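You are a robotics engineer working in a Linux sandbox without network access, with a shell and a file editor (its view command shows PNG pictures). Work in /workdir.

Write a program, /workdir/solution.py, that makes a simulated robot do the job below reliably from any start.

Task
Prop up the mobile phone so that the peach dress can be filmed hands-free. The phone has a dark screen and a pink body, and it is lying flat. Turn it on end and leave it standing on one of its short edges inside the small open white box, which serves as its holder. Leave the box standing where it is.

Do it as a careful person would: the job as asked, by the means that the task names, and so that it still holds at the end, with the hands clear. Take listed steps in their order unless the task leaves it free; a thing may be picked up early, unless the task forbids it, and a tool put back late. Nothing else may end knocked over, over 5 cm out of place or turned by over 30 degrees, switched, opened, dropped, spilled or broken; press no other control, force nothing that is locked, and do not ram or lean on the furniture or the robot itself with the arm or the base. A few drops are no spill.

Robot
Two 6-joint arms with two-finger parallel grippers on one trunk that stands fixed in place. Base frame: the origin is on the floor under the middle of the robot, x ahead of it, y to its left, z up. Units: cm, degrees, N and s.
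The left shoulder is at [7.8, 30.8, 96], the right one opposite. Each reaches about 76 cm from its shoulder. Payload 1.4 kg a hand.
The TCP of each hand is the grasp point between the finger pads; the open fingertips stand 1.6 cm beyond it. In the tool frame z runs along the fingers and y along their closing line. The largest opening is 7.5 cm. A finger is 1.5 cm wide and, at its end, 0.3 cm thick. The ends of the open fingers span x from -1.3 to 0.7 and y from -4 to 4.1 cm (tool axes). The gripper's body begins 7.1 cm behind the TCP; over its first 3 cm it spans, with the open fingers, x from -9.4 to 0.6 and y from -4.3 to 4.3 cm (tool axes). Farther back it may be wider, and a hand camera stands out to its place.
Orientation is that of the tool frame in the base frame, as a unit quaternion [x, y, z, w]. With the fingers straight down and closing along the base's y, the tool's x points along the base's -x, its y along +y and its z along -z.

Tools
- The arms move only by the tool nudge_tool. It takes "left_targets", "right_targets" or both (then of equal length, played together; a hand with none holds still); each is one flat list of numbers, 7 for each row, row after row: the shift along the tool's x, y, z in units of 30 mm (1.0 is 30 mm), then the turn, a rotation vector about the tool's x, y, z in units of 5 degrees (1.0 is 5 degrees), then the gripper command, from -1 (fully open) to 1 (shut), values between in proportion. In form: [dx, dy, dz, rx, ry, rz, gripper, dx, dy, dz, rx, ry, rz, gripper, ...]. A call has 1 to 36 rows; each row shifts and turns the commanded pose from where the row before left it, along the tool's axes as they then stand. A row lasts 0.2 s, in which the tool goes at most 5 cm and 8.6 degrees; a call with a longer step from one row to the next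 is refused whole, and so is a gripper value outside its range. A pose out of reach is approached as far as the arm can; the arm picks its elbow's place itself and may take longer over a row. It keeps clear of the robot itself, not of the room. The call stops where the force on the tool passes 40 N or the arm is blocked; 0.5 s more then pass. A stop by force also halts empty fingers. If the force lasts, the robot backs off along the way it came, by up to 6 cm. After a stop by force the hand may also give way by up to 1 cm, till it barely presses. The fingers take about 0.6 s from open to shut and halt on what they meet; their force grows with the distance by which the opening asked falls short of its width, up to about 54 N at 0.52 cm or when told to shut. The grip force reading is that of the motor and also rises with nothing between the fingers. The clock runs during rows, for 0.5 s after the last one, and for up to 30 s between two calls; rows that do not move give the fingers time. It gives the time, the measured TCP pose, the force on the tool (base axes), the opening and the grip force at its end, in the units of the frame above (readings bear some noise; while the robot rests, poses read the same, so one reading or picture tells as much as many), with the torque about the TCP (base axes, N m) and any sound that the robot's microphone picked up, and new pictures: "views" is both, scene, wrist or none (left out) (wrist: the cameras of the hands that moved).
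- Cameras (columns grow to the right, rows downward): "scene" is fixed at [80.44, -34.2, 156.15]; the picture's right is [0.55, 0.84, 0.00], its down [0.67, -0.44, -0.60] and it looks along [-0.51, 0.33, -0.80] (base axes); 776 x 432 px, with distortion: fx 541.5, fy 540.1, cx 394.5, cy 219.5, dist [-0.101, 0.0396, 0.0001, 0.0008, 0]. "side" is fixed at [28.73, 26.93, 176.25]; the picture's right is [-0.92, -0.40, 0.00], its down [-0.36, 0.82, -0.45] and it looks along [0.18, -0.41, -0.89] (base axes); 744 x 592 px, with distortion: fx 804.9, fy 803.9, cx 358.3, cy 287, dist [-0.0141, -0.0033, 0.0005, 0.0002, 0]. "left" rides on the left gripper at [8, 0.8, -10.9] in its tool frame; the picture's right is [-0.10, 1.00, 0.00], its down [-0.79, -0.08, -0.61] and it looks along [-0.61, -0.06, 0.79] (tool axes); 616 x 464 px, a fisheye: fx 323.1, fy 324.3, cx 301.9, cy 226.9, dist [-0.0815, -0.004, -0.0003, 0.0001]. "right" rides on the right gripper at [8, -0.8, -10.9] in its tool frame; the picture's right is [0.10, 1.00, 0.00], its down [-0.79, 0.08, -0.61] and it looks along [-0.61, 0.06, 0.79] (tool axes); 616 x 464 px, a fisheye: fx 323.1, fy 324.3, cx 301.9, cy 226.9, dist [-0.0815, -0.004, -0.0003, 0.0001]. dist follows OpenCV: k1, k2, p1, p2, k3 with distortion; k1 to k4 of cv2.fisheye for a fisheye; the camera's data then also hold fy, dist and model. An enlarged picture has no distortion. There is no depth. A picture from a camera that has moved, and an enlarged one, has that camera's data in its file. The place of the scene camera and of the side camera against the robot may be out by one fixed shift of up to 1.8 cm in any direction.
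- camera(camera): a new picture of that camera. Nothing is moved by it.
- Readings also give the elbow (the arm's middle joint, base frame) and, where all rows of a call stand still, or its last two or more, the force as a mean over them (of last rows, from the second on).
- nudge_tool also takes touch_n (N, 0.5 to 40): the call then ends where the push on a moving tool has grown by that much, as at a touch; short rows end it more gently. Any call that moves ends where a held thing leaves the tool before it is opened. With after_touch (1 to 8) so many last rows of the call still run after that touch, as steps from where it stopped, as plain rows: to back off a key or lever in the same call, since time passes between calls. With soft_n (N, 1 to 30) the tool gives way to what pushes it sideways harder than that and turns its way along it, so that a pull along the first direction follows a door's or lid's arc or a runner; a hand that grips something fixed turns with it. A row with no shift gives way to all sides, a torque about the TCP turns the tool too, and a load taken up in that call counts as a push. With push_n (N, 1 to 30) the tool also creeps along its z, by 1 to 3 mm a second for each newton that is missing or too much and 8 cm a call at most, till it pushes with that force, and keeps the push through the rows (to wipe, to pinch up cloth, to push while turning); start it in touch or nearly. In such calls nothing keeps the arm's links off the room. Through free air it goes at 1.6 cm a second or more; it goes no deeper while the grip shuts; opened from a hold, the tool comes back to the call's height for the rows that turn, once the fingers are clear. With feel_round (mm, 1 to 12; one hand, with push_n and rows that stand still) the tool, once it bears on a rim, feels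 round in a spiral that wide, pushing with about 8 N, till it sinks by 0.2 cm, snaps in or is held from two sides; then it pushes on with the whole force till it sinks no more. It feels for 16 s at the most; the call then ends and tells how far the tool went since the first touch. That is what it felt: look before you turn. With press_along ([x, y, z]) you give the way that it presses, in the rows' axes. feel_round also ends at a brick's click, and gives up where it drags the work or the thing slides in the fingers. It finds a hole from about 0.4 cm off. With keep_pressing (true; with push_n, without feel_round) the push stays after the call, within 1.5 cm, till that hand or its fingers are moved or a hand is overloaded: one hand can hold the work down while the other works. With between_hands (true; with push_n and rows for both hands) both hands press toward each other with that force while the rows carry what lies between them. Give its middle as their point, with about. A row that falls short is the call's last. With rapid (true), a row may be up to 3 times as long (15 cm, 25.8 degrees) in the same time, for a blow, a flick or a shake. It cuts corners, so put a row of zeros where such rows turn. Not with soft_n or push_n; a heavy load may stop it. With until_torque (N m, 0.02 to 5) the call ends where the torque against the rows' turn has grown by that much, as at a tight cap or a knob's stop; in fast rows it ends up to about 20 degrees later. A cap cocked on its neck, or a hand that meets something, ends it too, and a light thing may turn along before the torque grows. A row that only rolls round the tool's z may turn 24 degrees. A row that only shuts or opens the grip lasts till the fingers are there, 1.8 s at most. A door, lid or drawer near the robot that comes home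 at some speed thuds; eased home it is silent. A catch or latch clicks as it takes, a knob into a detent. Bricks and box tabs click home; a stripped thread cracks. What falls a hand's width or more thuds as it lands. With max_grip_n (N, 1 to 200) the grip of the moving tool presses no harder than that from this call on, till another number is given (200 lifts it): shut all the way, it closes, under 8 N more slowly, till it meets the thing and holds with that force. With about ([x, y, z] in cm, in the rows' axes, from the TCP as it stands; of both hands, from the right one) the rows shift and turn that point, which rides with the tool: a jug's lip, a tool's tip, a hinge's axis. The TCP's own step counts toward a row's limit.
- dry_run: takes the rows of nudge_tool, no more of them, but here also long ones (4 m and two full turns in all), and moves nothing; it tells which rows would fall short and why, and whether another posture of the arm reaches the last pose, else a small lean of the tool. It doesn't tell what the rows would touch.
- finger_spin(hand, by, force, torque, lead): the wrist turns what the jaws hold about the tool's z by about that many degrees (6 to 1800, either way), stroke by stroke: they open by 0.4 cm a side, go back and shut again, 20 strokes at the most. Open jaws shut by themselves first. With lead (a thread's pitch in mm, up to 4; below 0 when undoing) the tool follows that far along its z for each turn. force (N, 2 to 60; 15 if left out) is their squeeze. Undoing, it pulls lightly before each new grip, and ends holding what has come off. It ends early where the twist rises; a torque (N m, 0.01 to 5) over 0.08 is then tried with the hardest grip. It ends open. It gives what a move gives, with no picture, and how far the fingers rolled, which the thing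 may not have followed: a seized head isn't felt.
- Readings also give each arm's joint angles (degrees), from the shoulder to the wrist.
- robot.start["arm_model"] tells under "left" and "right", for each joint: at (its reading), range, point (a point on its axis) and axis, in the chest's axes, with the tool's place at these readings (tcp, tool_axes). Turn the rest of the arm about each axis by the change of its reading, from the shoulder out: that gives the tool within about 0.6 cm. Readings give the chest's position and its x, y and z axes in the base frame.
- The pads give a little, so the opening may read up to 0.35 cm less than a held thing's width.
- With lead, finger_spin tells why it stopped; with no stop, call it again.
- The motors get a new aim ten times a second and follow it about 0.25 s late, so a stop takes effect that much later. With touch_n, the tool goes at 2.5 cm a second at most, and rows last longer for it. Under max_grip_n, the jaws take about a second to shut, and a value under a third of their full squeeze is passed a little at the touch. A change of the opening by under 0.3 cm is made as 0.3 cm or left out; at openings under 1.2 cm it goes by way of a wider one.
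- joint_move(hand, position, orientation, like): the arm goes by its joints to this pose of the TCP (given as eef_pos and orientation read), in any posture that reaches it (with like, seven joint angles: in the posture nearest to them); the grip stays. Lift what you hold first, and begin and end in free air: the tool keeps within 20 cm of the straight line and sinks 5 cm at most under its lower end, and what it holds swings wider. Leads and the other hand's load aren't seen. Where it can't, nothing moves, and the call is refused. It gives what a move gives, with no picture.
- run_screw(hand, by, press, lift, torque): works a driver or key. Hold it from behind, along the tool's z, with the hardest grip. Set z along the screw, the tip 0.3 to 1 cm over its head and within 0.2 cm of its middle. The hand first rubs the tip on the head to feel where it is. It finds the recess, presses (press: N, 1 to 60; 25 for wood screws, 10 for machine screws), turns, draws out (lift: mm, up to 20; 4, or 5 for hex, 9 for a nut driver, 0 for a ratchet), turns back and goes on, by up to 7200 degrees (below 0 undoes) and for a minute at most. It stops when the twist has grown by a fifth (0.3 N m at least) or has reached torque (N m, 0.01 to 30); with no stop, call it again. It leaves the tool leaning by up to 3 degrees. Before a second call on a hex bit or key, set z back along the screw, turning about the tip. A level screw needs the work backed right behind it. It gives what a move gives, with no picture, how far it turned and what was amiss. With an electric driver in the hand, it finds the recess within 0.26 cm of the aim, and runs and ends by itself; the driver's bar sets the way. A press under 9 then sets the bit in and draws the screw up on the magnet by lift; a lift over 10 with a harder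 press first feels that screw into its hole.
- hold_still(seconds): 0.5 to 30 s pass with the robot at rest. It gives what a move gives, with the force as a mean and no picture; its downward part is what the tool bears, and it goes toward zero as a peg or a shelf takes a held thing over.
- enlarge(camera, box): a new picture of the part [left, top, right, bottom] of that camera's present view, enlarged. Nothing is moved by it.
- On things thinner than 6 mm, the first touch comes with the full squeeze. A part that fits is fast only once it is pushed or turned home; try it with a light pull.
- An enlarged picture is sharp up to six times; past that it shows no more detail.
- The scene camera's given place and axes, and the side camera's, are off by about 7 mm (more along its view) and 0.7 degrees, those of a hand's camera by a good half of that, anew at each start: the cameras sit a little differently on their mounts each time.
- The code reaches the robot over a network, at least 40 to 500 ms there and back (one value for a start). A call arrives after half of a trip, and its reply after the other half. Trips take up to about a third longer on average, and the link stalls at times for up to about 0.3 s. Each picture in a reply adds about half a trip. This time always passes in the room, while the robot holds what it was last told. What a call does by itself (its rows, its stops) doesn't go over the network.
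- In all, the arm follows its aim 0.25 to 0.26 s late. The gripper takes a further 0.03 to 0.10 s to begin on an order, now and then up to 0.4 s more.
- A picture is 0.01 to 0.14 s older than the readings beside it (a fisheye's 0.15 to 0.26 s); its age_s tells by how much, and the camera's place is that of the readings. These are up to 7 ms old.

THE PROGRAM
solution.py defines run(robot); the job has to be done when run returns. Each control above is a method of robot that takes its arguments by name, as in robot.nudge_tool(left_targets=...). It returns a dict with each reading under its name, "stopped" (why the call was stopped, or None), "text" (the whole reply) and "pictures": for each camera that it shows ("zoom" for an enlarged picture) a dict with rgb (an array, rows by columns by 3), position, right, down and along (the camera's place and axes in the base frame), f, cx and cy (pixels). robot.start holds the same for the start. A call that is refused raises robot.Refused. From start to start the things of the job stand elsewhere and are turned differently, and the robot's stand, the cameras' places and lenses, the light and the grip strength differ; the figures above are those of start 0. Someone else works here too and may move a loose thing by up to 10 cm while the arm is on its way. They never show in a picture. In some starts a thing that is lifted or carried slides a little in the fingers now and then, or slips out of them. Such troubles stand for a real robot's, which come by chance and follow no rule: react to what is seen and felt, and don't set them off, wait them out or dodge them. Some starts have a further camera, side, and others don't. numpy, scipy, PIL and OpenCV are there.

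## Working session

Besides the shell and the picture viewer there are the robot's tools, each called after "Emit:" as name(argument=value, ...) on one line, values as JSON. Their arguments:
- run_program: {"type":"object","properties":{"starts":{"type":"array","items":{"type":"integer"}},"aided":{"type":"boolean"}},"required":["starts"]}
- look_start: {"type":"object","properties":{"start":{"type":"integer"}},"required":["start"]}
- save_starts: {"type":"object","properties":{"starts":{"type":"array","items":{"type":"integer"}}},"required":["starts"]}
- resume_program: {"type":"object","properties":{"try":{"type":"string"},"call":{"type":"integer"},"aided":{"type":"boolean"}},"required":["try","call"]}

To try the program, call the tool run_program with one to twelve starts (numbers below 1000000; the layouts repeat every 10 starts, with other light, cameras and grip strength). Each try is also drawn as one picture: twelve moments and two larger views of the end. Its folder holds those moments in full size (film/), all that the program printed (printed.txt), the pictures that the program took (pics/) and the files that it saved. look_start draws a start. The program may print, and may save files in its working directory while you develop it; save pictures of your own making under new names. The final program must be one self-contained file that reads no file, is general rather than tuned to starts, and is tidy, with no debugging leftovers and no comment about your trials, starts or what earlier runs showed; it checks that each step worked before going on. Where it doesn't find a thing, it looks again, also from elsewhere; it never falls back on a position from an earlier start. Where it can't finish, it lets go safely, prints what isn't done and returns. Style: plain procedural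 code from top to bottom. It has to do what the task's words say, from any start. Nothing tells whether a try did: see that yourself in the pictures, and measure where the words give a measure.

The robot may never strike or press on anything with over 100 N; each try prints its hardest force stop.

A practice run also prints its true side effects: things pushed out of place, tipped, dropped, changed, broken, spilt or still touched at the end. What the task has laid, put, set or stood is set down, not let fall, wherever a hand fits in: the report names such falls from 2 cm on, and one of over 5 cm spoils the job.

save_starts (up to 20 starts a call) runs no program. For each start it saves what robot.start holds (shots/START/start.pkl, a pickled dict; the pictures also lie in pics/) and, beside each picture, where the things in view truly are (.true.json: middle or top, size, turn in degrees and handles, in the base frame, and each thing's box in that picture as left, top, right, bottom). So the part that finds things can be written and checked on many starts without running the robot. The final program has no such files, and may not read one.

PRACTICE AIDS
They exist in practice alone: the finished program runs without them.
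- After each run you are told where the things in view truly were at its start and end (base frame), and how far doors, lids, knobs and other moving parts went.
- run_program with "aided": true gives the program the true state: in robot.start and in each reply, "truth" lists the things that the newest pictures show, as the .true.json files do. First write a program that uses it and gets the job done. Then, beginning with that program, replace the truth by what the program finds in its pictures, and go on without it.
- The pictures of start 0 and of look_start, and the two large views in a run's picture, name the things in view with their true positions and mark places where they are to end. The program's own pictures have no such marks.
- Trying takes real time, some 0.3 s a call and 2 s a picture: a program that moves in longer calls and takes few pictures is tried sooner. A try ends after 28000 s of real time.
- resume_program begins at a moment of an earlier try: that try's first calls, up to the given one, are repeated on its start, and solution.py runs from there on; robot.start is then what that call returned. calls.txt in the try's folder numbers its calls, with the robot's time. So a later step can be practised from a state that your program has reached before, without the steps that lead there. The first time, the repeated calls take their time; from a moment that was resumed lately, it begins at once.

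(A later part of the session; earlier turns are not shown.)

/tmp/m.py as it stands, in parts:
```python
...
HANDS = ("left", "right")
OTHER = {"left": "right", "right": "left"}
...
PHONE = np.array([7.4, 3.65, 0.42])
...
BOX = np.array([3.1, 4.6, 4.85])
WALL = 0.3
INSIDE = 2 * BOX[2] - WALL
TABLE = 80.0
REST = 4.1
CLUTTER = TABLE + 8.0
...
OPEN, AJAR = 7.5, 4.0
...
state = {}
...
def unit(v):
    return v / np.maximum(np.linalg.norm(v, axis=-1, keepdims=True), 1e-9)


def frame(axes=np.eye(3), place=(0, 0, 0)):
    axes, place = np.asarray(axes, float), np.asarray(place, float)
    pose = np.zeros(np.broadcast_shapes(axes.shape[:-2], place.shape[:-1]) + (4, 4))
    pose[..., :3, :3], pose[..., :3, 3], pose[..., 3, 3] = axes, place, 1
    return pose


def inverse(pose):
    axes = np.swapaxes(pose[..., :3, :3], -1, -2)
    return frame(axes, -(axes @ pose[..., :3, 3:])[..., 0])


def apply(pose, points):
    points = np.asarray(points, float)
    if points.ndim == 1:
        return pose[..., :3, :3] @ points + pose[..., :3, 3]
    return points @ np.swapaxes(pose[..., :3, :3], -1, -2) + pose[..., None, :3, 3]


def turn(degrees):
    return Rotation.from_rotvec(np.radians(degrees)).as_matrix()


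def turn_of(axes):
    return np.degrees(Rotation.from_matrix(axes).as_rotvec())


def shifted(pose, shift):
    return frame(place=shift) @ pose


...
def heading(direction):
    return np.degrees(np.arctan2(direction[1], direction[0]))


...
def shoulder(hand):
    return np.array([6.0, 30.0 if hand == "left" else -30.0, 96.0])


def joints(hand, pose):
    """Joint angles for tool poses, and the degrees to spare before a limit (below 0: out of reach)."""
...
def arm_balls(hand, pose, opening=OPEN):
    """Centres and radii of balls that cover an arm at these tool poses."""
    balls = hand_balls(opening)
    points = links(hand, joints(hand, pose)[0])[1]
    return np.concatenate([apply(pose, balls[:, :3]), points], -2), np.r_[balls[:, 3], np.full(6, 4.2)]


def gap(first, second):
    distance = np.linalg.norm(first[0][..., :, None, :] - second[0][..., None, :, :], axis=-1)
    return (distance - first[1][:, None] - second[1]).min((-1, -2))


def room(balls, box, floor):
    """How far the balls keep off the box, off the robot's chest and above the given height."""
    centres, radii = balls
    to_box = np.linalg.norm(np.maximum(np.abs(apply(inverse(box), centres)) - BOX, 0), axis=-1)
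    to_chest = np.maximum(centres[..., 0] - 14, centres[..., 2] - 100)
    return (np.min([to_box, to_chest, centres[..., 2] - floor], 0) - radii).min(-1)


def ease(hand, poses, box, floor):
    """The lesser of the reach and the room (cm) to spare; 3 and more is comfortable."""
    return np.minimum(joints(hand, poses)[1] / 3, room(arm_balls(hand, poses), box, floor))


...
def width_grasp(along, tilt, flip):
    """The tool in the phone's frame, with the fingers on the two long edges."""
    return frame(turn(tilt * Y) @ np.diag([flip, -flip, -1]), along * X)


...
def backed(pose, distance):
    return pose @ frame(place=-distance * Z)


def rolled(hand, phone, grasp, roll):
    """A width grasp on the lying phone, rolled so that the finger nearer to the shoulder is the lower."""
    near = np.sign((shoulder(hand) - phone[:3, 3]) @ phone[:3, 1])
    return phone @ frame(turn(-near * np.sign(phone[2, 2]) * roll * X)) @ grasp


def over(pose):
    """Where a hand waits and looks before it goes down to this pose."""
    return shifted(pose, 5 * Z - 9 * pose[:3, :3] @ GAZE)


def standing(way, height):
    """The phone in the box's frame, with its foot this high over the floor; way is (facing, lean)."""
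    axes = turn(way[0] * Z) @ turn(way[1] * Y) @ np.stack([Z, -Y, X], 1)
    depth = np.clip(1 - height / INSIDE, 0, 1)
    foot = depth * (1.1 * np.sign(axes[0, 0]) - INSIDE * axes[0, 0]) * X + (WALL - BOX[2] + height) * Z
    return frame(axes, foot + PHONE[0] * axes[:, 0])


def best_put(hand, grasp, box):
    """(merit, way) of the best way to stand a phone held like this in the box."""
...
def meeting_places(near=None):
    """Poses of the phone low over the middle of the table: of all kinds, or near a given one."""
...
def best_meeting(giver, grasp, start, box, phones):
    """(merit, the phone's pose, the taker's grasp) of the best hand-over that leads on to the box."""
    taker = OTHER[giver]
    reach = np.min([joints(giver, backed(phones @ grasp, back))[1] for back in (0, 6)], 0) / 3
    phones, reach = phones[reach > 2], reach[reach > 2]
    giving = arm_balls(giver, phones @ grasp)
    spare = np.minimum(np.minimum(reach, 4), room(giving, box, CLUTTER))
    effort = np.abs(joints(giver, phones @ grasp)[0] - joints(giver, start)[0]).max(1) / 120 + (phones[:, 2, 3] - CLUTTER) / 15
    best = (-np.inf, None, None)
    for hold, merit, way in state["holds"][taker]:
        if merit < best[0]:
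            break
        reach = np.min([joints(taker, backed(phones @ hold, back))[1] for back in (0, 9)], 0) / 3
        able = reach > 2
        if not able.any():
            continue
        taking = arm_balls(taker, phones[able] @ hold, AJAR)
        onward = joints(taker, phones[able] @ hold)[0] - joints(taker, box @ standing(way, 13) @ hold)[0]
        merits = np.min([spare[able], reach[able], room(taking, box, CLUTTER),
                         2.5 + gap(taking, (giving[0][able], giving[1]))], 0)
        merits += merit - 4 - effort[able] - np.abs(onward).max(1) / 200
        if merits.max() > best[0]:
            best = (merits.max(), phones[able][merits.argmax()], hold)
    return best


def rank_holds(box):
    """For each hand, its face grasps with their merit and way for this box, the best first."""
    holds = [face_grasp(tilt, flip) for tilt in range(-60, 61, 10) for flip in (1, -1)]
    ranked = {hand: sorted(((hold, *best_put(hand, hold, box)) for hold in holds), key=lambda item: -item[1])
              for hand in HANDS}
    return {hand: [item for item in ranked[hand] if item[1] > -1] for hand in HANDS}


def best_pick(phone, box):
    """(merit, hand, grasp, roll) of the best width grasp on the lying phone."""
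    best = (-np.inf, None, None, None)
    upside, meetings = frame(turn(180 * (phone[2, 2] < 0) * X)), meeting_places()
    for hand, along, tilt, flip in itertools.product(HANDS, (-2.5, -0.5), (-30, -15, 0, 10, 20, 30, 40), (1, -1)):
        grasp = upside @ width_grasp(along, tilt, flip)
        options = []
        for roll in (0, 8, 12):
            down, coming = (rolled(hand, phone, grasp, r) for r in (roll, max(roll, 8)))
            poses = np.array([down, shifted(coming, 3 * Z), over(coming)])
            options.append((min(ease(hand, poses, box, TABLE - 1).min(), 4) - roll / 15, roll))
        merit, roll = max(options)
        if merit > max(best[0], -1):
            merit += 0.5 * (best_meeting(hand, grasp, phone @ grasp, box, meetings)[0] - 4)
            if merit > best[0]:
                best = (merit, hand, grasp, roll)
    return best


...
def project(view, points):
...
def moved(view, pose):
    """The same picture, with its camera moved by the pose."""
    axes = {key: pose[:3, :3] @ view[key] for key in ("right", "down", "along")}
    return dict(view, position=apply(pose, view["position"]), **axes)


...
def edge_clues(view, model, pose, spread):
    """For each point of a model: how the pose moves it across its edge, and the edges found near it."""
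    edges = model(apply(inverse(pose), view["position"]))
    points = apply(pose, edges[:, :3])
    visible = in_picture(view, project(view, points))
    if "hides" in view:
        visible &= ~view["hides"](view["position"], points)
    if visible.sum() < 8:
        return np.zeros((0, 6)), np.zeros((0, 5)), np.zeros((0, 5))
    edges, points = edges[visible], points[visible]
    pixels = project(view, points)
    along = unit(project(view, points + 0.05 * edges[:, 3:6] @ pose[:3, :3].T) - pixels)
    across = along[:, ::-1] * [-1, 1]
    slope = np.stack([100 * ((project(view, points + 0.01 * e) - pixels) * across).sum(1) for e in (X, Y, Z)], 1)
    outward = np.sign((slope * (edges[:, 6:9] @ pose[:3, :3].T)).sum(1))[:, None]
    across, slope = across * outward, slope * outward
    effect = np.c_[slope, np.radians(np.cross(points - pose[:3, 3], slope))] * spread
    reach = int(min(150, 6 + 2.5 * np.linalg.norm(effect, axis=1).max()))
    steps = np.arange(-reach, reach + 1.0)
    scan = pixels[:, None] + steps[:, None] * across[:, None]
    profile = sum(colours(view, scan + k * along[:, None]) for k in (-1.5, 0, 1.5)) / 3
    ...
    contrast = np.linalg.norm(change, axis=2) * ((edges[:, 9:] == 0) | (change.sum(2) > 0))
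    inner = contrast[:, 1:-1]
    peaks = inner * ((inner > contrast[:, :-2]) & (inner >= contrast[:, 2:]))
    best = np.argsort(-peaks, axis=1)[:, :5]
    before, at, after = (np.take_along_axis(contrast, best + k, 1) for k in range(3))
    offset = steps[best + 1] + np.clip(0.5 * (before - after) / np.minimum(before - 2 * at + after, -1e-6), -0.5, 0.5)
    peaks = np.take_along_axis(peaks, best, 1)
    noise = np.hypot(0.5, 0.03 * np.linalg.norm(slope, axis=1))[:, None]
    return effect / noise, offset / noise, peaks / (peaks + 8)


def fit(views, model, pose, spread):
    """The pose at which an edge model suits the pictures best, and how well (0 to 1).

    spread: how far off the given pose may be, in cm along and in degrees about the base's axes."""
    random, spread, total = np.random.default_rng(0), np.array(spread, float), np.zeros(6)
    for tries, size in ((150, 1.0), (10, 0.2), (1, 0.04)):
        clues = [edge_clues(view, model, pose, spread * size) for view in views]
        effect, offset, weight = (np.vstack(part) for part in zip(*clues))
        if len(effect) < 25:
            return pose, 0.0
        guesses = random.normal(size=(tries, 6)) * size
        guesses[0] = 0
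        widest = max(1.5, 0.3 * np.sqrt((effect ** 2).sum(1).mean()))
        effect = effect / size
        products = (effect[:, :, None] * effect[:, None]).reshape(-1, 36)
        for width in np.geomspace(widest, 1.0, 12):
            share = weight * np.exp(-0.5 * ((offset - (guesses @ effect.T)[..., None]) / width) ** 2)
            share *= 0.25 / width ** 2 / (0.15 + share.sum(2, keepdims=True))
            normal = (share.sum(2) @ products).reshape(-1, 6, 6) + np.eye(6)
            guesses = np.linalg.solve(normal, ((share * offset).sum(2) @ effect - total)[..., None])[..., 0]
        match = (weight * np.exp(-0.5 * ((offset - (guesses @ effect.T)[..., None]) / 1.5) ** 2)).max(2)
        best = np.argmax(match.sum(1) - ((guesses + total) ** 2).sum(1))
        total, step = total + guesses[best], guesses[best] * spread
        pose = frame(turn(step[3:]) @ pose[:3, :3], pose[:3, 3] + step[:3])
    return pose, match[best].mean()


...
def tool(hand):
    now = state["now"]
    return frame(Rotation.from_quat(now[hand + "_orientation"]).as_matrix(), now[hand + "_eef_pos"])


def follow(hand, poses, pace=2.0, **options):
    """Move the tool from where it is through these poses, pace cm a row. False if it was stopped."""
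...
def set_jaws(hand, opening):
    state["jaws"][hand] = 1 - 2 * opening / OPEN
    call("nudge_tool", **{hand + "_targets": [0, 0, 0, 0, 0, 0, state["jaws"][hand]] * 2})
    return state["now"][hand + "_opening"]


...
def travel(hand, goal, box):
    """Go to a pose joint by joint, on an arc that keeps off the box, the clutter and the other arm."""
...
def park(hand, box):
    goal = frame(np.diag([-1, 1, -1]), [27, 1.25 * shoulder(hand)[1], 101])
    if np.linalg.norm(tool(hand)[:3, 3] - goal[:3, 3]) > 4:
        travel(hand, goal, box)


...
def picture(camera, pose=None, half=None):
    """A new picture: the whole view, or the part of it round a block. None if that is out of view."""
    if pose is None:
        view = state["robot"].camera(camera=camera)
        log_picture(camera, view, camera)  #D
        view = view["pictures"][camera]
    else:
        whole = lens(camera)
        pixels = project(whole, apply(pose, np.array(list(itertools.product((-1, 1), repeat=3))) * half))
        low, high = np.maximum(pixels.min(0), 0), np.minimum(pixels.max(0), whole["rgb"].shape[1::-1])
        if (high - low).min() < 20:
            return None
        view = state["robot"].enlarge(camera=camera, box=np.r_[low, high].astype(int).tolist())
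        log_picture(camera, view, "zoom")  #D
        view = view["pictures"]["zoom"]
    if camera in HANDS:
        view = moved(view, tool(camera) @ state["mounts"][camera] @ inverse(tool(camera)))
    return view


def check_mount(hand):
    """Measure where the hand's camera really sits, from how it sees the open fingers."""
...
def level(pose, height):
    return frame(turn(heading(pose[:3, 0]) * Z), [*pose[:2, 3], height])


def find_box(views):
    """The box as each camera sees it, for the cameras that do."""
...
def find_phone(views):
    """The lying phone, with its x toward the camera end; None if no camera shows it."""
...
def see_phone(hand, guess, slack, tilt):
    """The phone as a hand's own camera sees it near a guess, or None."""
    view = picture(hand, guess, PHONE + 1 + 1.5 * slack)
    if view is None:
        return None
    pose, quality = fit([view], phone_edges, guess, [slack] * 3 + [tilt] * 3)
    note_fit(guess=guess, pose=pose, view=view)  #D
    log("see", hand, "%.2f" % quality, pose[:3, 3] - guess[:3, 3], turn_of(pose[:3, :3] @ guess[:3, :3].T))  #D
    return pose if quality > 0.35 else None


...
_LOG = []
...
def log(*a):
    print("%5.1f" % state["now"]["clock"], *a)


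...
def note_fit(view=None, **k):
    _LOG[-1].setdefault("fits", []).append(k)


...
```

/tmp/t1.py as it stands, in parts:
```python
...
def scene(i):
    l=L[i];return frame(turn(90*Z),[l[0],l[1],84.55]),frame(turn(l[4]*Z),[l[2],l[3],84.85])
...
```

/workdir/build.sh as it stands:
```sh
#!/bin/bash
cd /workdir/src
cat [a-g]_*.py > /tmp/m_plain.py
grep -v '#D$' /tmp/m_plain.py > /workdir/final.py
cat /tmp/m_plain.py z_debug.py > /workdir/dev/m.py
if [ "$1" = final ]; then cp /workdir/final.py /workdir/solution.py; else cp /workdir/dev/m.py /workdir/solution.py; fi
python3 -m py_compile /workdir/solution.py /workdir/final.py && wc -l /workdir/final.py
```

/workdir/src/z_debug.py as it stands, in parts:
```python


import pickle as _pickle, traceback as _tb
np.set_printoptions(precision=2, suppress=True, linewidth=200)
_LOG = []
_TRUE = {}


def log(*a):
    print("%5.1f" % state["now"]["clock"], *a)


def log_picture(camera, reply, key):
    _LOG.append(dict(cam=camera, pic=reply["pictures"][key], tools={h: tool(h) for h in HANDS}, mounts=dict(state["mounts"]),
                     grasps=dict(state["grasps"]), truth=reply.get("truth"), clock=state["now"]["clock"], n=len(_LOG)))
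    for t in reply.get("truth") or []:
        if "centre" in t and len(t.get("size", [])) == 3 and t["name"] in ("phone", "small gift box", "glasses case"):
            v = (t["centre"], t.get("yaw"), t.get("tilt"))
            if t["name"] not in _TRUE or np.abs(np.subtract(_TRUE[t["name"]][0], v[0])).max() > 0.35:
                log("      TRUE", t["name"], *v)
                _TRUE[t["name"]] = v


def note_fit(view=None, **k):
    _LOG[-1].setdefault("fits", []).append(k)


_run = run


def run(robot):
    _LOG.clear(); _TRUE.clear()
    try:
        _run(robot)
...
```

View /workdir/v.png

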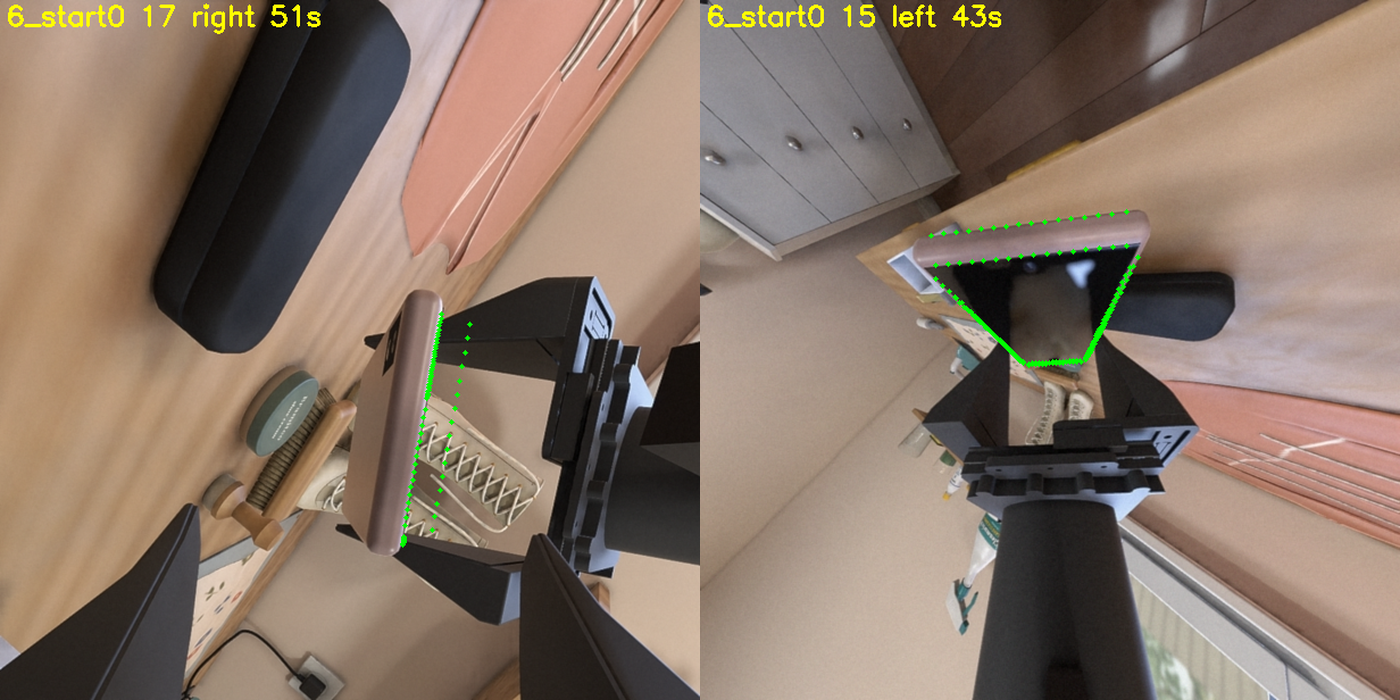

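```bash
cd /workdir/src; python3 - <<'E'
s=open('c_plan.py').read()
s=s.replace('''def standing(way, height):''','''def peeking(phone, hold):
    """Where a hand looks at the screen from the side before it takes the phone with this face grasp."""
    slant = frame(turn(28 * unit(np.cross(apply(hold, -20 * Z + 8 * X), Z))))
    return phone @ slant @ backed(hold, 13)


def standing(way, height):''')
s=s.replace('''        reach = np.min([joints(taker, backed(phones @ hold, back))[1] for back in (0, 9)], 0) / 3
        able = reach > 2
        if not able.any():
            continue
        taking = arm_balls(taker, phones[able] @ hold, AJAR)
''','''        poses = np.array([phones @ hold, backed(phones @ hold, 8), peeking(phones, hold)])
        reach = joints(taker, poses)[1].min(0) / 3
        able = reach > 2
        if not able.any():
            continue
        taking, looking = arm_balls(taker, poses[0, able], AJAR), arm_balls(taker, poses[2, able])
''')
s=s.replace('''        merits = np.min([spare[able], reach[able], room(taking, box, CLUTTER),
                         2.5 + gap(taking, (giving[0][able], giving[1]))], 0)
''','''        other = (giving[0][able], giving[1])
        merits = np.min([spare[able], reach[able], room(taking, box, CLUTTER), room(looking, box, CLUTTER),
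                         2 + gap(taking, other), gap(looking, other) - 1], 0)
''')
i=s.index('def best_pick')
s=s[:i]+'''def best_rolls(hand, phone, grasp, box):
    """(merit, roll on the way down, roll at the grip): more roll reaches farther, but grips less squarely."""
    ways_down, grips = [], []
    for roll in (10, 13, 16):
        pose = rolled(hand, phone, grasp, roll)
        poses = np.array([pose, shifted(pose, 5 * Z), over(pose)])
        ways_down.append((min(joints(hand, poses)[1].min() / 3 - 2, 4) - (roll - 10) / 8, roll))
    for roll in (0, 4, 7):
        pose = rolled(hand, phone, grasp, roll)
        grips.append((min(joints(hand, pose)[1] / 3 + 1, room(arm_balls(hand, pose), box, TABLE - 1), 4) - roll / 20, roll))
    return min(max(ways_down)[0], max(grips)[0]), max(ways_down)[1], max(grips)[1]


def best_pick(phone, box):
    """(merit, hand, grasp) of the best width grasp on the lying phone."""
    best = (-np.inf, None, None)
    upside, meetings = frame(turn(180 * (phone[2, 2] < 0) * X)), meeting_places()
    for hand, along, tilt, flip in itertools.product(HANDS, (-2.5, -0.5), (-30, -15, 0, 10, 20, 30, 40, 48), (1, -1)):
        grasp = upside @ width_grasp(along, tilt, flip)
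        merit = best_rolls(hand, phone, grasp, box)[0]
        if merit > max(best[0], -1):
            merit += 0.5 * (best_meeting(hand, grasp, phone @ grasp, box, meetings)[0] - 4)
            if merit > best[0]:
                best = (merit, hand, grasp)
    return best


def best_watch(hand, target, across, box, others):
    """A pose from which a hand's camera sees the target, best along the given direction, clear of the other arm."""
    side = np.sign(shoulder(hand)[1])
    places = np.array(list(itertools.product(range(26, 56, 6), side * np.arange(-6, 43, 6), (98, 104, 110))))
    z = unit(target - places)
    y = unit(np.cross(z, -Z + 0.1 * X) * -1)
    poses = frame(np.stack([np.cross(y, z), y, z], -1), places)
    poses = np.concatenate([poses @ frame(turn(roll * Z)) for roll in (0, -50, 50, 180)])
    sight = target - apply(poses, 8 * X - 11 * Z)
    balls = arm_balls(hand, poses)
    merit = np.min([np.full(len(poses), 4), ease(hand, poses, box, CLUTTER + 2)]
                   + [gap(balls, arm_balls(OTHER[hand], pose)) - 5 for pose in others], 0)
    merit += np.abs(unit(sight) @ across) - np.abs(np.linalg.norm(sight, axis=1) - 36) / 15
    merit -= np.abs(unit(sight)[:, 2] + 0.55) * 3 + np.abs(joints(hand, poses)[0] - joints(hand, tool(hand))[0]).max(1) / 150
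    return poses[merit.argmax()]


'''
open('c_plan.py','w').write(s)

s=open('d_vision.py').read()
s=s.replace('''    along = unit(project(view, points + 0.05 * edges[:, 3:6] @ pose[:3, :3].T) - pixels)
''','''    along = project(view, points + 0.05 * edges[:, 3:6] @ pose[:3, :3].T) - pixels
    length, along = np.linalg.norm(along, axis=1)[:, None], unit(along)
''')
s=s.replace('''        return np.zeros((0, 6)), np.zeros((0, 5)), np.zeros((0, 5))
''','''        return np.zeros((0, 6)), np.zeros((0, 5)), np.zeros((0, 5)), np.zeros((0, 1))
''')
s=s.replace('''    return effect / noise, offset / noise, peaks / (peaks + 8)
''','''    return effect / noise, offset / noise, peaks / (peaks + 8), np.minimum(length / np.percentile(length, 70), 1)
''')
s=s.replace("effect, offset, weight = (np.vstack","effect, offset, weight, worth = (np.vstack")
s=s.replace("share *= 0.25 / width ** 2 / (0.15","share *= 0.25 * worth / width ** 2 / (0.15")
s=s.replace("** 2)).max(2)\n        best = np.argmax(match.sum(1) - ","** 2)).max(2) @ worth[:, 0]\n        best = np.argmax(match - ")
s=s.replace("return pose, match[best].mean()","return pose, match[best] / worth.sum()")
open('d_vision.py','w').write(s)

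s=open('f_look.py').read()
s=s.replace('''        if (high - low).min() < 20:
            return None
''','''        if (high - low).min() < 20:
            return None
        trim = np.maximum(high - low - 400, 0) / 2
        low, high = low + trim, high - trim
''')
s=s.replace("PHONE + 1 + 1.5 * slack","PHONE + 1.5 * slack")
s+='''def behind_wall(eye, points):
    """Which points inside the box its walls hide from the eye, in the box's frame."""
    at_rim = points + (eye - points) * ((BOX[2] - points[:, 2]) / (eye[2] - points[:, 2]))[:, None]
    return (points[:, 2] < BOX[2]) & (np.abs(at_rim[:, :2]) > BOX[:2] - WALL).any(1)


def see_at_box(boxes, guess, slack, tilt):
    """The phone in the box's frame, from all cameras that show the box where they last saw it; or None."""
    views, top = [], apply(guess, PHONE[0] * X)[2]
    for camera, box in boxes.items():
        view = picture(camera, box @ frame(place=(top - BOX[2]) / 2 * Z), [BOX[0] + slack, BOX[1] + slack, (top + BOX[2]) / 2 + slack])
        if view is not None:
            box, quality = fit([view], box_edges, box, [0.3, 0.3, 0.3, 0.4, 0.4, 1])
            note_fit(pose=box, box=True, prior=boxes[camera])  #D
            log("  reg", camera, "%.2f" % quality, box[:3, 3] - boxes[camera][:3, 3])  #D
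            if quality > 0.35:
                views.append(dict(moved(view, inverse(box)), hides=behind_wall))
                views[-1]["entry"], views[-1]["box"] = _LOG[-1], box  #D
    if not views:
        return None
    phone, quality = fit(views, phone_edges, guess, [slack] * 3 + [tilt] * 3)
    log_rel(views, guess, phone, quality, slack, tilt)  #D
    return phone if quality > 0.3 else None


'''
open('f_look.py','w').write(s)

s=open('z_debug.py').read()
s=s.replace('''    print("%5.1f" % state["now"]["clock"], *a)
''','''    print("%5.1f" % state["now"]["clock"], *a, file=open("log.txt", "a"))


def log_rel(views, guess, phone, quality, slack, tilt):
    for v in views:
        v["entry"]["fits"].append(dict(pose=v["box"] @ phone, rel=phone, guess=guess, group=views[0]["entry"]["n"], slack=slack, tilt=tilt))
    t = {x["name"]: x for e in _LOG[-3:] for x in e["truth"] or [] if "centre" in x and len(x.get("size", [])) == 3}
    extra = ""
    if "phone" in t and "small gift box" in t:
        b = t["small gift box"]
        extra = "true %s tilt %s" % (np.abs(apply(inverse(frame(turn(b["yaw"] * Z), b["centre"])), t["phone"]["centre"])) * [np.sign(phone[0, 3]), np.sign(phone[1, 3]), 1], t["phone"].get("tilt"))
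    log(" rel %.2f" % quality, "centre", phone[:3, 3], extra, "foot", apply(phone, -PHONE[0] * X), "up", phone[:3, 0], "moved", phone[:3, 3] - guess[:3, 3], turn_of(phone[:3, :3] @ guess[:3, :3].T))
''')
open('z_debug.py','w').write(s)
E
cat > g_task.py <<'E'
# ---------------------------------------------------------------- the steps

TIPS = np.array([[x, y, 1.6] for y in (-OPEN / 2, OPEN / 2) for x in (-0.7, 0.45)])


def tip_heights(phone, pose):
    """How high the two fingertips stand over the lying phone's upper face, the lower first."""
    heights = apply(inverse(phone) @ pose, TIPS)[:, 2] * np.sign(phone[2, 2]) - 0.45
    return np.sort(heights.reshape(2, 2).min(1))


def straddle_path(hand, phone, grasp, slant, roll):
    """Poses that bring the barely wider jaws round the phone.

    The near finger goes down beside it and closes up to its edge, which leads the far finger past the other."""
    up = phone[:3, 2] * np.sign(phone[2, 2])
    outward = phone[:3, 1] * np.sign((phone[:3, 3] - shoulder(hand)) @ phone[:3, 1])
    depth = 1.9 if phone[2, 3] > TABLE + REST / 2 + 0.45 else 0.8
    poses = []
    for lean, finger, height, aside in ((slant, 0, 0.9, -0.6), (slant, 0, -0.7, -0.45), (slant, 0, -0.7, 0.25),
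                                        (max(slant - 5, roll), 1, -0.3, 0.3), (roll, 0, -depth - roll / 15, 0.1)):
        pose = rolled(hand, phone, grasp, lean)
        off = (apply(pose, TIPS).mean(0) - phone[:3, 3]) @ outward
        poses.append(shifted(pose, (aside - off) * outward + (height - tip_heights(phone, pose)[finger]) * up))
    return poses


def pick(hand, phone, grasp, box):
    """Take the lying phone by its width and lift it."""
    set_jaws(hand, OPEN)
    travel(hand, over(rolled(hand, phone, grasp, best_rolls(hand, phone, grasp, box)[1])), box)
    check_mount(hand)
    phone = see_phone(hand, phone, 2.0, 4)
    if phone is None:
        return False
    merit, slant, roll = best_rolls(hand, phone, grasp, box)
    log("rolls %.1f" % merit, slant, roll)  #D
    for attempt in range(12):
        if phone is None:
            return False
        path = straddle_path(hand, phone, grasp, slant, roll)
        miss = phone[:3, :3].T @ (path[0] - tool(hand))[:3, 3]
        twist = turn_of(path[0][:3, :3] @ tool(hand)[:3, :3].T)
        log(" aim", miss, twist, joints(hand, tool(hand))[1].round(1))  #D
        if (np.abs(miss) > [0.7, 0.25, 0.4]).any() or np.abs(twist).max() > 1.5:
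            aim = shifted(path[0], 0.5 * (attempt == 0) * Z)
            follow(hand, [shifted(aim, 1.3 * (path[0] - path[1])[:3, 3]), aim], pace=0.8 if attempt else 1.5)
            phone = see_phone(hand, phone, 0.7, 2)
            continue
        follow(hand, path[1:], pace=0.5)
        phone = see_phone(hand, phone, 0.7, 2)
        log(" down", phone is not None and tip_heights(phone, tool(hand)), phone is not None and (inverse(phone) @ tool(hand))[:3, 3], state["now"][hand + "_wrist_force"])  #D
        if phone is not None and tip_heights(phone, tool(hand))[1] < -0.45:
            width = set_jaws(hand, 0)
            log(" shut", width)  #D
            if width > 6.5:
                state["grasps"][hand] = inverse(phone) @ tool(hand)
                follow(hand, [shifted(tool(hand), 2 * Z), over(tool(hand))], pace=1.0)
                return True
            set_jaws(hand, OPEN)
        follow(hand, [shifted(tool(hand), 3 * Z)], pace=1.0)
        phone = None if phone is None else see_phone(hand, phone, 0.7, 2)
    return False


def holding(hand):
    """Whether the jaws still stand open by what they gripped."""
    log(" holding", hand, state["now"][hand + "_opening"], state["now"][hand + "_gripper_force"])  #D
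    if state["now"][hand + "_opening"] < 0.4:
        state["grasps"][hand] = None
    return state["grasps"][hand] is not None


def held(hand):
    """The phone in a width grasp as the hand's own camera sees it, or None."""
    phone = see_phone(hand, tool(hand) @ inverse(state["grasps"][hand]), 0.7, 5) if holding(hand) else None
    if phone is not None:
        state["grasps"][hand] = inverse(phone) @ tool(hand)
    return phone


def hand_over(giver, box):
    """Pass the phone to the other hand, which takes it by its faces at the camera end."""
    taker = OTHER[giver]
    if held(giver) is None:
        return False
    grasp = state["grasps"][giver]
    meeting = best_meeting(giver, grasp, tool(giver), box, meeting_places())[1]
    merit, meeting, hold = best_meeting(giver, grasp, tool(giver), box, meeting_places(meeting))
    log("meeting %.1f" % merit, meeting[:3, 3], heading(-hold[:3, 2]).round(), hold[2, 1])  #D
    travel(giver, meeting @ grasp, box)
    phone = held(giver)
    if phone is None:
        return False
    travel(taker, peeking(phone, hold), box)
    check_mount(taker)
    phone = see_phone(taker, phone, 2, 5)
    if phone is None:
        return False
    state["jaws"][taker] = 1 - 2 * AJAR / OPEN
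    follow(taker, [backed(phone @ hold, 10), backed(phone @ hold, 6)], pace=1.5)
    see_phone(taker, phone, 0.6, 2)
    follow(taker, [phone @ hold], pace=1.0)
    see_phone(taker, phone, 0.6, 2)
    before = tool(taker)
    width = set_jaws(taker, 0)
    log("taken", width, (inverse(before) @ tool(taker))[:3, 3], state["now"][taker + "_wrist_force"])  #D
    held(giver)
    if not 0.5 < width < 1.5:
        return False
    state["grasps"][taker], state["grasps"][giver] = hold, None
    set_jaws(giver, OPEN)
    follow(giver, [backed(shifted(tool(giver), 3 * phone[:3, 2]), 1), backed(shifted(tool(giver), 6 * phone[:3, 2]), 5)], pace=1.0)
    return holding(taker)


def put(hand, box, boxes):
    """Lower the held phone into the box, steering by how the cameras see it against the box, and let go."""
    idle, grasp = OTHER[hand], state["grasps"][hand]
    merit, way = best_put(hand, grasp, box)
    log("put %.1f" % merit, way)  #D
    poses = [box @ standing(way, height) @ grasp for height in (0, 13)]
    travel(idle, best_watch(idle, box[:3, 3] + 7 * Z, box[:3, 0], box, poses + [tool(hand)]), box)
    view = picture(idle, box, BOX + 5)
    pose, quality = fit([view], box_edges, box, [2, 2, 2, 3, 3, 4])
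    note_fit(pose=pose, box=True, prior=box)  #D
    log("watch %.2f" % quality, tool(idle)[:3, 3], pose[:3, 3] - box[:3, 3])  #D
    if quality > 0.45:
        boxes[idle] = pose
    boxes = {camera: pose @ frame(turn(180 * (pose[:3, 0] @ box[:3, 0] < 0) * Z)) for camera, pose in boxes.items()}
    travel(hand, poses[1], box)
    phone, slack, tilt = inverse(box) @ tool(hand) @ inverse(grasp), 1.8, 5
    for attempt in range(14):
        if not holding(hand):
            return False
        phone = see_at_box(boxes, phone, slack, tilt)
        if phone is None:
            return False
        foot = apply(phone, -PHONE[0] * X)
        height = foot[2] + BOX[2] - WALL
        goal = standing(way, height)
        miss = apply(goal, -PHONE[0] * X) - foot
        twist = np.linalg.norm(turn_of(goal[:3, :3] @ phone[:3, :3].T))
        log("  height %.1f" % height, "miss", miss, "%.1f" % twist, state["now"][hand + "_wrist_force"])  #D
        if height < 0.3:
            break
        if height > INSIDE - 0.5:
            aligned = abs(miss[0]) < 0.7 and abs(miss[1]) < 0.3 and twist < 3 and height < INSIDE + 2
            heights = [INSIDE + 0.5, INSIDE - 2.5] if aligned else [INSIDE + 2.5, INSIDE + 1.2]
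        else:
            heights = [max(height - 4, -0.3)]
        start = tool(hand)
        place = shifted(box, apply(start, inverse(grasp)[:3, 3]) - apply(box, phone[:3, 3]))
        in_hand = inverse(place @ phone) @ start
        follow(hand, [place @ standing(way, h) @ in_hand for h in heights], pace=0.7)
        phone, slack, tilt = inverse(place) @ tool(hand) @ inverse(in_hand), 0.6, 2
    else:
        return False
    state["grasps"][hand] = None
    set_jaws(hand, 2.5)
    set_jaws(hand, AJAR + 1)
    follow(hand, [backed(shifted(tool(hand), 2 * Z), 3), backed(shifted(tool(hand), 5 * Z), 7)], pace=1.0)
    see_at_box(boxes, phone, 0.7, 8)
    return True


def run(robot):
    start = robot.start
    state.update(robot=robot, now=dict(start), jaws={hand: -1 for hand in HANDS}, grasps={hand: None for hand in HANDS},
                 mounts={hand: frame() for hand in HANDS}, lenses=dict(start["pictures"]), dress=np.array([80, 25, TABLE]))
    for hand in HANDS:
        state["lenses"][hand] = moved(start["pictures"][hand], inverse(tool(hand)))
    views = {camera: view for camera, view in start["pictures"].items() if camera not in HANDS}
    boxes, phone = find_box(views), find_phone(views)
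    box = level(list(boxes.values())[0], TABLE + BOX[2])
    phone = level(phone, TABLE + REST + 0.45)
    state["holds"] = rank_holds(box)
    merit, hand, grasp = best_pick(phone, box)
    log("plan", "%.1f" % merit, hand, grasp[:3, 3], grasp[:3, 0])  #D
    park(OTHER[hand], box)
    if not pick(hand, phone, grasp, box):
        return print("pick")
    boxes = find_box({camera: picture(camera) for camera in views})
    box = level(list(boxes.values())[0], TABLE + BOX[2])
    state["holds"] = rank_holds(box)
    if not hand_over(hand, box):
        return print("hand over")
    if not put(OTHER[hand], box, boxes):
        return print("put")
E
../build.sh; cd ../dev; cat > /tmp/t6.py <<'E'
import sys;sys.path.insert(0,'/workdir/dev')
from t1 import *
state['dress']=np.array([80,25,80.])
def desc(G): 
    return 'x%.1f th%.0f f%d'%(G[0,3],np.degrees(np.arcsin(-G[0,2])),np.sign(G[0,0]))
for i in range(10):
    ph,box=scene(i);t=time.time();state['holds']=rank_holds(box);t1=time.time()
    m,h,G=best_pick(ph,box);t2=time.time()
    m2,P,H=best_meeting(h,G,ph@G,box,meeting_places(best_meeting(h,G,ph@G,box,meeting_places())[1]))
    m3,way=best_put(OTHER[h],H,box)
    T=P@G;state['now']={h+'_eef_pos':T[:3,3],h+'_orientation':Rotation.from_matrix(T[:3,:3]).as_quat()}
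    W=best_watch(h,box[:3,3]+7*Z,box[:3,0],box,[box@standing(way,k)@H for k in(0,13)]+[P@H])
    print(i,'%.1f %s %s'%(m,h,desc(G)),np.array(best_rolls(h,ph,G,box)),'| %.1f'%m2,P[:3,3],P[:3,2],'a%.0f f%d'%(heading(-H[:3,2]),H[2,1]),'gap %.1f %.1f'%(gap(arm_balls(h,P@G),arm_balls(OTHER[h],P@H,AJAR)),gap(arm_balls(h,P@G),arm_balls(OTHER[h],peeking(P,H)))),'| %.1f'%m3,way,(box@standing(way,0))[:3,2]@(state['dress']-box[:3,3])<0,'W',W[:3,3],joints(h,W)[1].round(),'%.1f'%(t2-t1))
E
cp m.py /tmp/m.py; cd /tmp; python3 t6.py
```

```text
867 /workdir/final.py
0 2.6 left x-2.5 th48 f1 [ 4. 10.  0.] | 1.2 [53.9  7.2 93.9] [0.4 0.3 0.9] a40 f1 gap 2.1 5.9 | 2.8 (168, -9) False W [ 26.   0. 110.] 60.0 0.7
1 2.9 left x-0.5 th40 f1 [ 4. 10.  0.] | 1.8 [53.6  9.2 93.6] [0.3 0.3 0.9] a30 f1 gap 2.1 5.5 | 3.4 (180, -4) False W [ 26.   6. 110.] 12.0 0.9
2 2.2 left x-0.5 th20 f1 [ 3.2 16.   7. ] | 2.0 [45.7  8.5 93.7] [0.3 0.4 0.9] a50 f-1 gap 1.5 6.0 | 4.0 (0, -4) True W [ 38.  18. 110.] 17.0 0.4
3 2.7 left x-0.5 th20 f1 [ 3.8 10.   4. ] | 1.9 [45.7  8.5 93.7] [0.3 0.4 0.9] a50 f-1 gap 1.5 6.0 | 4.0 (0, -4) True W [ 50.  12. 104.] 24.0 0.7
4 1.6 left x-2.5 th48 f1 [ 3.5 13.   7. ] | 0.4 [46.6 14.2 94.2] [ 0.4 -0.3  0.9] a60 f-1 gap 0.2 3.1 | 3.5 (180, -4) True W [ 44.  24. 104.] 19.0 0.5
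5 2.7 left x-0.5 th20 f1 [ 3.8 10.   4. ] | 1.8 [45.7  8.5 93.7] [0.3 0.4 0.9] a50 f-1 gap 1.5 6.0 | 4.0 (180, -4) True W [ 44.  18. 104.] 24.0 0.8
6 2.8 left x-0.5 th40 f1 [ 4. 10.  0.] | 1.6 [52.6 -7.5 93.4] [0.2 0.5 0.8] a30 f1 gap 2.1 5.2 | 3.6 (180, 9) True W [ 50.   0. 104.] 19.0 0.7
7 2.9 left x-0.5 th20 f1 [ 4. 10.  0.] | 1.9 [45.7  8.5 93.7] [0.3 0.4 0.9] a50 f-1 gap 1.5 6.0 | 4.0 (180, -4) True W [ 44.  18. 104.] 16.0 0.6
8 2.7 left x-0.5 th40 f1 [ 4. 10.  0.] | 1.4 [53.6  9.2 93.6] [0.3 0.3 0.9] a30 f1 gap 2.1 5.5 | 3.1 (-12, -4) False W [ 44.  12. 110.] 16.0 0.8
9 3.0 left x-0.5 th20 f1 [ 4. 10.  0.] | 2.1 [45.7  8.5 93.7] [0.3 0.4 0.9] a50 f-1 gap 1.5 6.0 | 4.0 (180, -4) True W [ 44.  18. 104.] 17.0 0.4
```

```bash
cd /workdir/src; sed -i 's/y = unit(np.cross(z, -Z + 0.1 \* X) \* -1)/y = unit(np.cross(Z, z))/' c_plan.py; ../build.sh
```

```text
867 /workdir/final.py
```

Emit:
run_program(starts=[0,2,4,7], aided=true)

```text
start 0: the program ran to its end; ended at 30 s after 21 calls; force stops 0; side effects: none; picture: runs/007_start0/film.png
truly, at the start (base frame, cm): phone middle [54.0, 6.0, 84.6], turned -90.0 degrees; small gift box top [44.9, -25.6, 80.3], turned -177.0 degrees; small gift box middle [44.9, -25.6, 84.8], turned -177.0 degrees; record key middle [54.0, 0.2, 85.2], slid to -0.0 (shut 0.0, open 0.2); tape dispenser middle [52.0, -41.0, 83.6], turned -90.0 degrees; glasses case lid middle [54.0, 6.0, 83.5], turned to -0.0 degrees (shut 0.0, open 105.0); glasses case middle [54.0, 6.0, 81.0], turned -90.0 degrees
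truly, at the end (base frame, cm): phone middle [52.8, 11.3, 84.6], turned -97.0 degrees; small gift box top [44.9, -25.6, 80.3], turned -177.0 degrees; record key middle [52.1, 5.6, 85.2], slid to -0.0 (shut 0.0, open 0.2); glasses case lid middle [54.0, 6.0, 83.5], turned to -0.0 degrees (shut 0.0, open 105.0); glasses case middle [54.0, 6.0, 81.0], turned -90.0 degrees; small gift box middle [44.9, -25.6, 84.8], turned -177.0 degrees; polish lid middle [73.0, -9.0, 81.5], turned -90.0 degrees; polish tin middle [73.0, -9.0, 80.8], turned -90.0 degrees; third bench drawer middle [60.8, -11.3, 67.3], slid to -0.0 (shut 0.0, open 34.0); tape dispenser middle [52.0, -41.0, 83.6], turned -90.0 degrees; polish dauber middle [72.0, -18.0, 83.7], turned -90.0 degrees; second bench drawer middle [60.8, 39.2, 67.3], slid to 0.0 (shut 0.0, open 34.0); shoe brush middle [82.5, -15.0, 82.0], turned -85.0 degrees
truly, parts that move: record key slides from 0 (shut) to 2 (open) mm: -0 at the start, -0 to -0 on the way, -0 at the end; glasses case lid turns from 0 (shut) to 105 (open) degrees: -0 at the start, -0 to -0 on the way, -0 at the end; third bench drawer slides from 0 (shut) to 340 (open) mm: -0 at the start, -0 to -0 on the way, -0 at the end; second bench drawer slides from 0 (shut) to 340 (open) mm: 0 at the start, 0 to 0 on the way, 0 at the end
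hand over

start 2: the program ran to its end; ended at 32 s after 23 calls; force stops 0; side effects: none; picture: runs/007_start2/film.png
truly, at the start (base frame, cm): phone middle [54.0, 6.0, 84.6], turned -90.0 degrees; small gift box top [44.9, -18.2, 80.3], turned -76.0 degrees; small gift box middle [44.9, -18.2, 84.8], turned -76.0 degrees; glasses case lid middle [54.0, 6.0, 83.5], turned to -0.0 degrees (shut 0.0, open 105.0); record key middle [54.0, 0.2, 85.2], slid to -0.0 (shut 0.0, open 0.2); glasses case middle [54.0, 6.0, 81.0], turned -90.0 degrees; tape dispenser middle [52.0, -41.0, 83.6], turned -90.0 degrees; third bench drawer middle [60.8, -11.3, 67.3], slid to -0.0 (shut 0.0, open 34.0)
truly, at the end (base frame, cm): phone middle [45.7, 16.9, 80.5], turned -103.0 degrees; small gift box top [44.9, -18.2, 80.3], turned -76.0 degrees; glasses case lid middle [54.0, 6.0, 83.5], turned to -0.0 degrees (shut 0.0, open 105.0); glasses case middle [54.0, 6.0, 81.0], turned -90.0 degrees; record key middle [44.5, 11.2, 81.1], slid to -0.0 (shut 0.0, open 0.2); small gift box middle [44.9, -18.2, 84.8], turned -76.0 degrees; tape dispenser middle [52.0, -41.0, 83.6], turned -90.0 degrees; polish lid middle [73.0, -9.0, 81.5], turned -90.0 degrees; polish tin middle [73.0, -9.0, 80.8], turned -90.0 degrees; third bench drawer middle [60.8, -11.3, 67.3], slid to -0.0 (shut 0.0, open 34.0); polish dauber middle [72.0, -18.0, 83.7], turned -90.0 degrees; second bench drawer middle [60.8, 39.2, 67.3], slid to 0.0 (shut 0.0, open 34.0); shoe brush middle [82.5, -15.0, 82.0], turned -85.0 degrees
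truly, parts that move: glasses case lid turns from 0 (shut) to 105 (open) degrees: -0 at the start, -0 to -0 on the way, -0 at the end; record key slides from 0 (shut) to 2 (open) mm: -0 at the start, -0 to -0 on the way, -0 at the end; third bench drawer slides from 0 (shut) to 340 (open) mm: -0 at the start, -0 to -0 on the way, -0 at the end; second bench drawer slides from 0 (shut) to 340 (open) mm: 0 at the start, 0 to 0 on the way, 0 at the end
hand over

start 4: the program ran to its end; ended at 29 s after 15 calls; force stops 0; side effects: phone is still touched; picture: runs/007_start4/film.png
truly, at the start (base frame, cm): phone middle [59.0, 11.0, 84.6], turned -90.0 degrees; small gift box top [52.8, -6.4, 80.3], turned 109.0 degrees; small gift box middle [52.8, -6.4, 84.8], turned 109.0 degrees; record key middle [59.0, 5.2, 85.2], slid to -0.0 (shut 0.0, open 0.2); glasses case lid middle [59.0, 11.0, 83.5], turned to -0.0 degrees (shut 0.0, open 105.0); glasses case middle [59.0, 11.0, 81.0], turned -90.0 degrees; tape dispenser middle [57.0, -36.0, 83.6], turned -90.0 degrees
truly, at the end (base frame, cm): phone middle [60.7, 10.9, 84.6], turned -79.0 degrees; small gift box top [52.8, -6.4, 80.3], turned 109.0 degrees; record key middle [61.8, 5.2, 85.2], slid to -0.0 (shut 0.0, open 0.2); glasses case lid middle [59.4, 10.9, 83.5], turned to -0.0 degrees (shut 0.0, open 105.0); glasses case middle [59.4, 10.9, 81.0], turned -88.0 degrees; small gift box middle [52.8, -6.4, 84.8], turned 109.0 degrees; polish lid middle [78.0, -4.0, 81.5], turned -90.0 degrees; polish tin middle [78.0, -4.0, 80.8], turned -90.0 degrees; third bench drawer middle [65.8, -6.3, 67.3], slid to -0.0 (shut 0.0, open 34.0); polish dauber middle [77.0, -13.0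, 83.7], turned -90.0 degrees; shoe brush middle [87.5, -10.0, 82.0], turned -85.0 degrees; tape dispenser middle [57.0, -36.0, 83.6], turned -90.0 degrees; second bench drawer middle [65.8, 44.2, 67.3], slid to 0.0 (shut 0.0, open 34.0)
truly, parts that move: record key slides from 0 (shut) to 2 (open) mm: -0 at the start, -0 to -0 on the way, -0 at the end; glasses case lid turns from 0 (shut) to 105 (open) degrees: -0 at the start, -0 to -0 on the way, -0 at the end; third bench drawer slides from 0 (shut) to 340 (open) mm: -0 at the start, -0 to -0 on the way, -0 at the end; second bench drawer slides from 0 (shut) to 340 (open) mm: 0 at the start, 0 to 0 on the way, 0 at the end
pick

start 7: the program ran to its end; ended at 30 s after 20 calls; force stops 0; side effects: none; picture: runs/007_start7/film.png
truly, at the start (base frame, cm): phone middle [49.0, 6.0, 84.6], turned -90.0 degrees; small gift box top [48.8, -18.8, 80.3], turned 75.0 degrees; small gift box middle [48.8, -18.8, 84.8], turned 75.0 degrees; record key middle [49.0, 0.2, 85.2], slid to -0.0 (shut 0.0, open 0.2); glasses case lid middle [49.0, 6.0, 83.5], turned to -0.0 degrees (shut 0.0, open 105.0); glasses case middle [49.0, 6.0, 81.0], turned -90.0 degrees; tape dispenser middle [47.0, -41.0, 83.6], turned -90.0 degrees; polish dauber middle [67.0, -18.0, 83.7], turned -90.0 degrees; third bench drawer middle [55.8, -11.3, 67.3], slid to -0.0 (shut 0.0, open 34.0); polish lid middle [68.0, -9.0, 81.5], turned -90.0 degrees; polish tin middle [68.0, -9.0, 80.8], turned -90.0 degrees; second bench drawer middle [55.8, 39.2, 67.3], slid to 0.0 (shut 0.0, open 34.0)
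truly, at the end (base frame, cm): phone middle [42.7, 14.5, 80.5], turned -100.0 degrees; small gift box top [48.8, -18.8, 80.3], turned 75.0 degrees; glasses case lid middle [49.3, 6.0, 83.5], turned to -0.0 degrees (shut 0.0, open 105.0); glasses case middle [49.3, 6.0, 81.0], turned -91.0 degrees; record key middle [41.7, 8.7, 81.1], slid to -0.0 (shut 0.0, open 0.2); tape dispenser middle [47.0, -41.0, 83.6], turned -90.0 degrees; polish lid middle [68.0, -9.0, 81.5], turned -90.0 degrees; polish tin middle [68.0, -9.0, 80.8], turned -90.0 degrees; small gift box middle [48.8, -18.8, 84.8], turned 75.0 degrees; third bench drawer middle [55.8, -11.3, 67.3], slid to -0.0 (shut 0.0, open 34.0); polish dauber middle [67.0, -18.0, 83.7], turned -90.0 degrees; second bench drawer middle [55.8, 39.2, 67.3], slid to 0.0 (shut 0.0, open 34.0); shoe brush middle [77.5, -15.0, 82.0], turned -85.0 degrees
truly, parts that move: record key slides from 0 (shut) to 2 (open) mm: -0 at the start, -0 to -0 on the way, -0 at the end; glasses case lid turns from 0 (shut) to 105 (open) degrees: -0 at the start, -0 to -0 on the way, -0 at the end; third bench drawer slides from 0 (shut) to 340 (open) mm: -0 at the start, -0 to -0 on the way, -0 at the end; second bench drawer slides from 0 (shut) to 340 (open) mm: 0 at the start, 0 to 0 on the way, 0 at the end
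hand over
```

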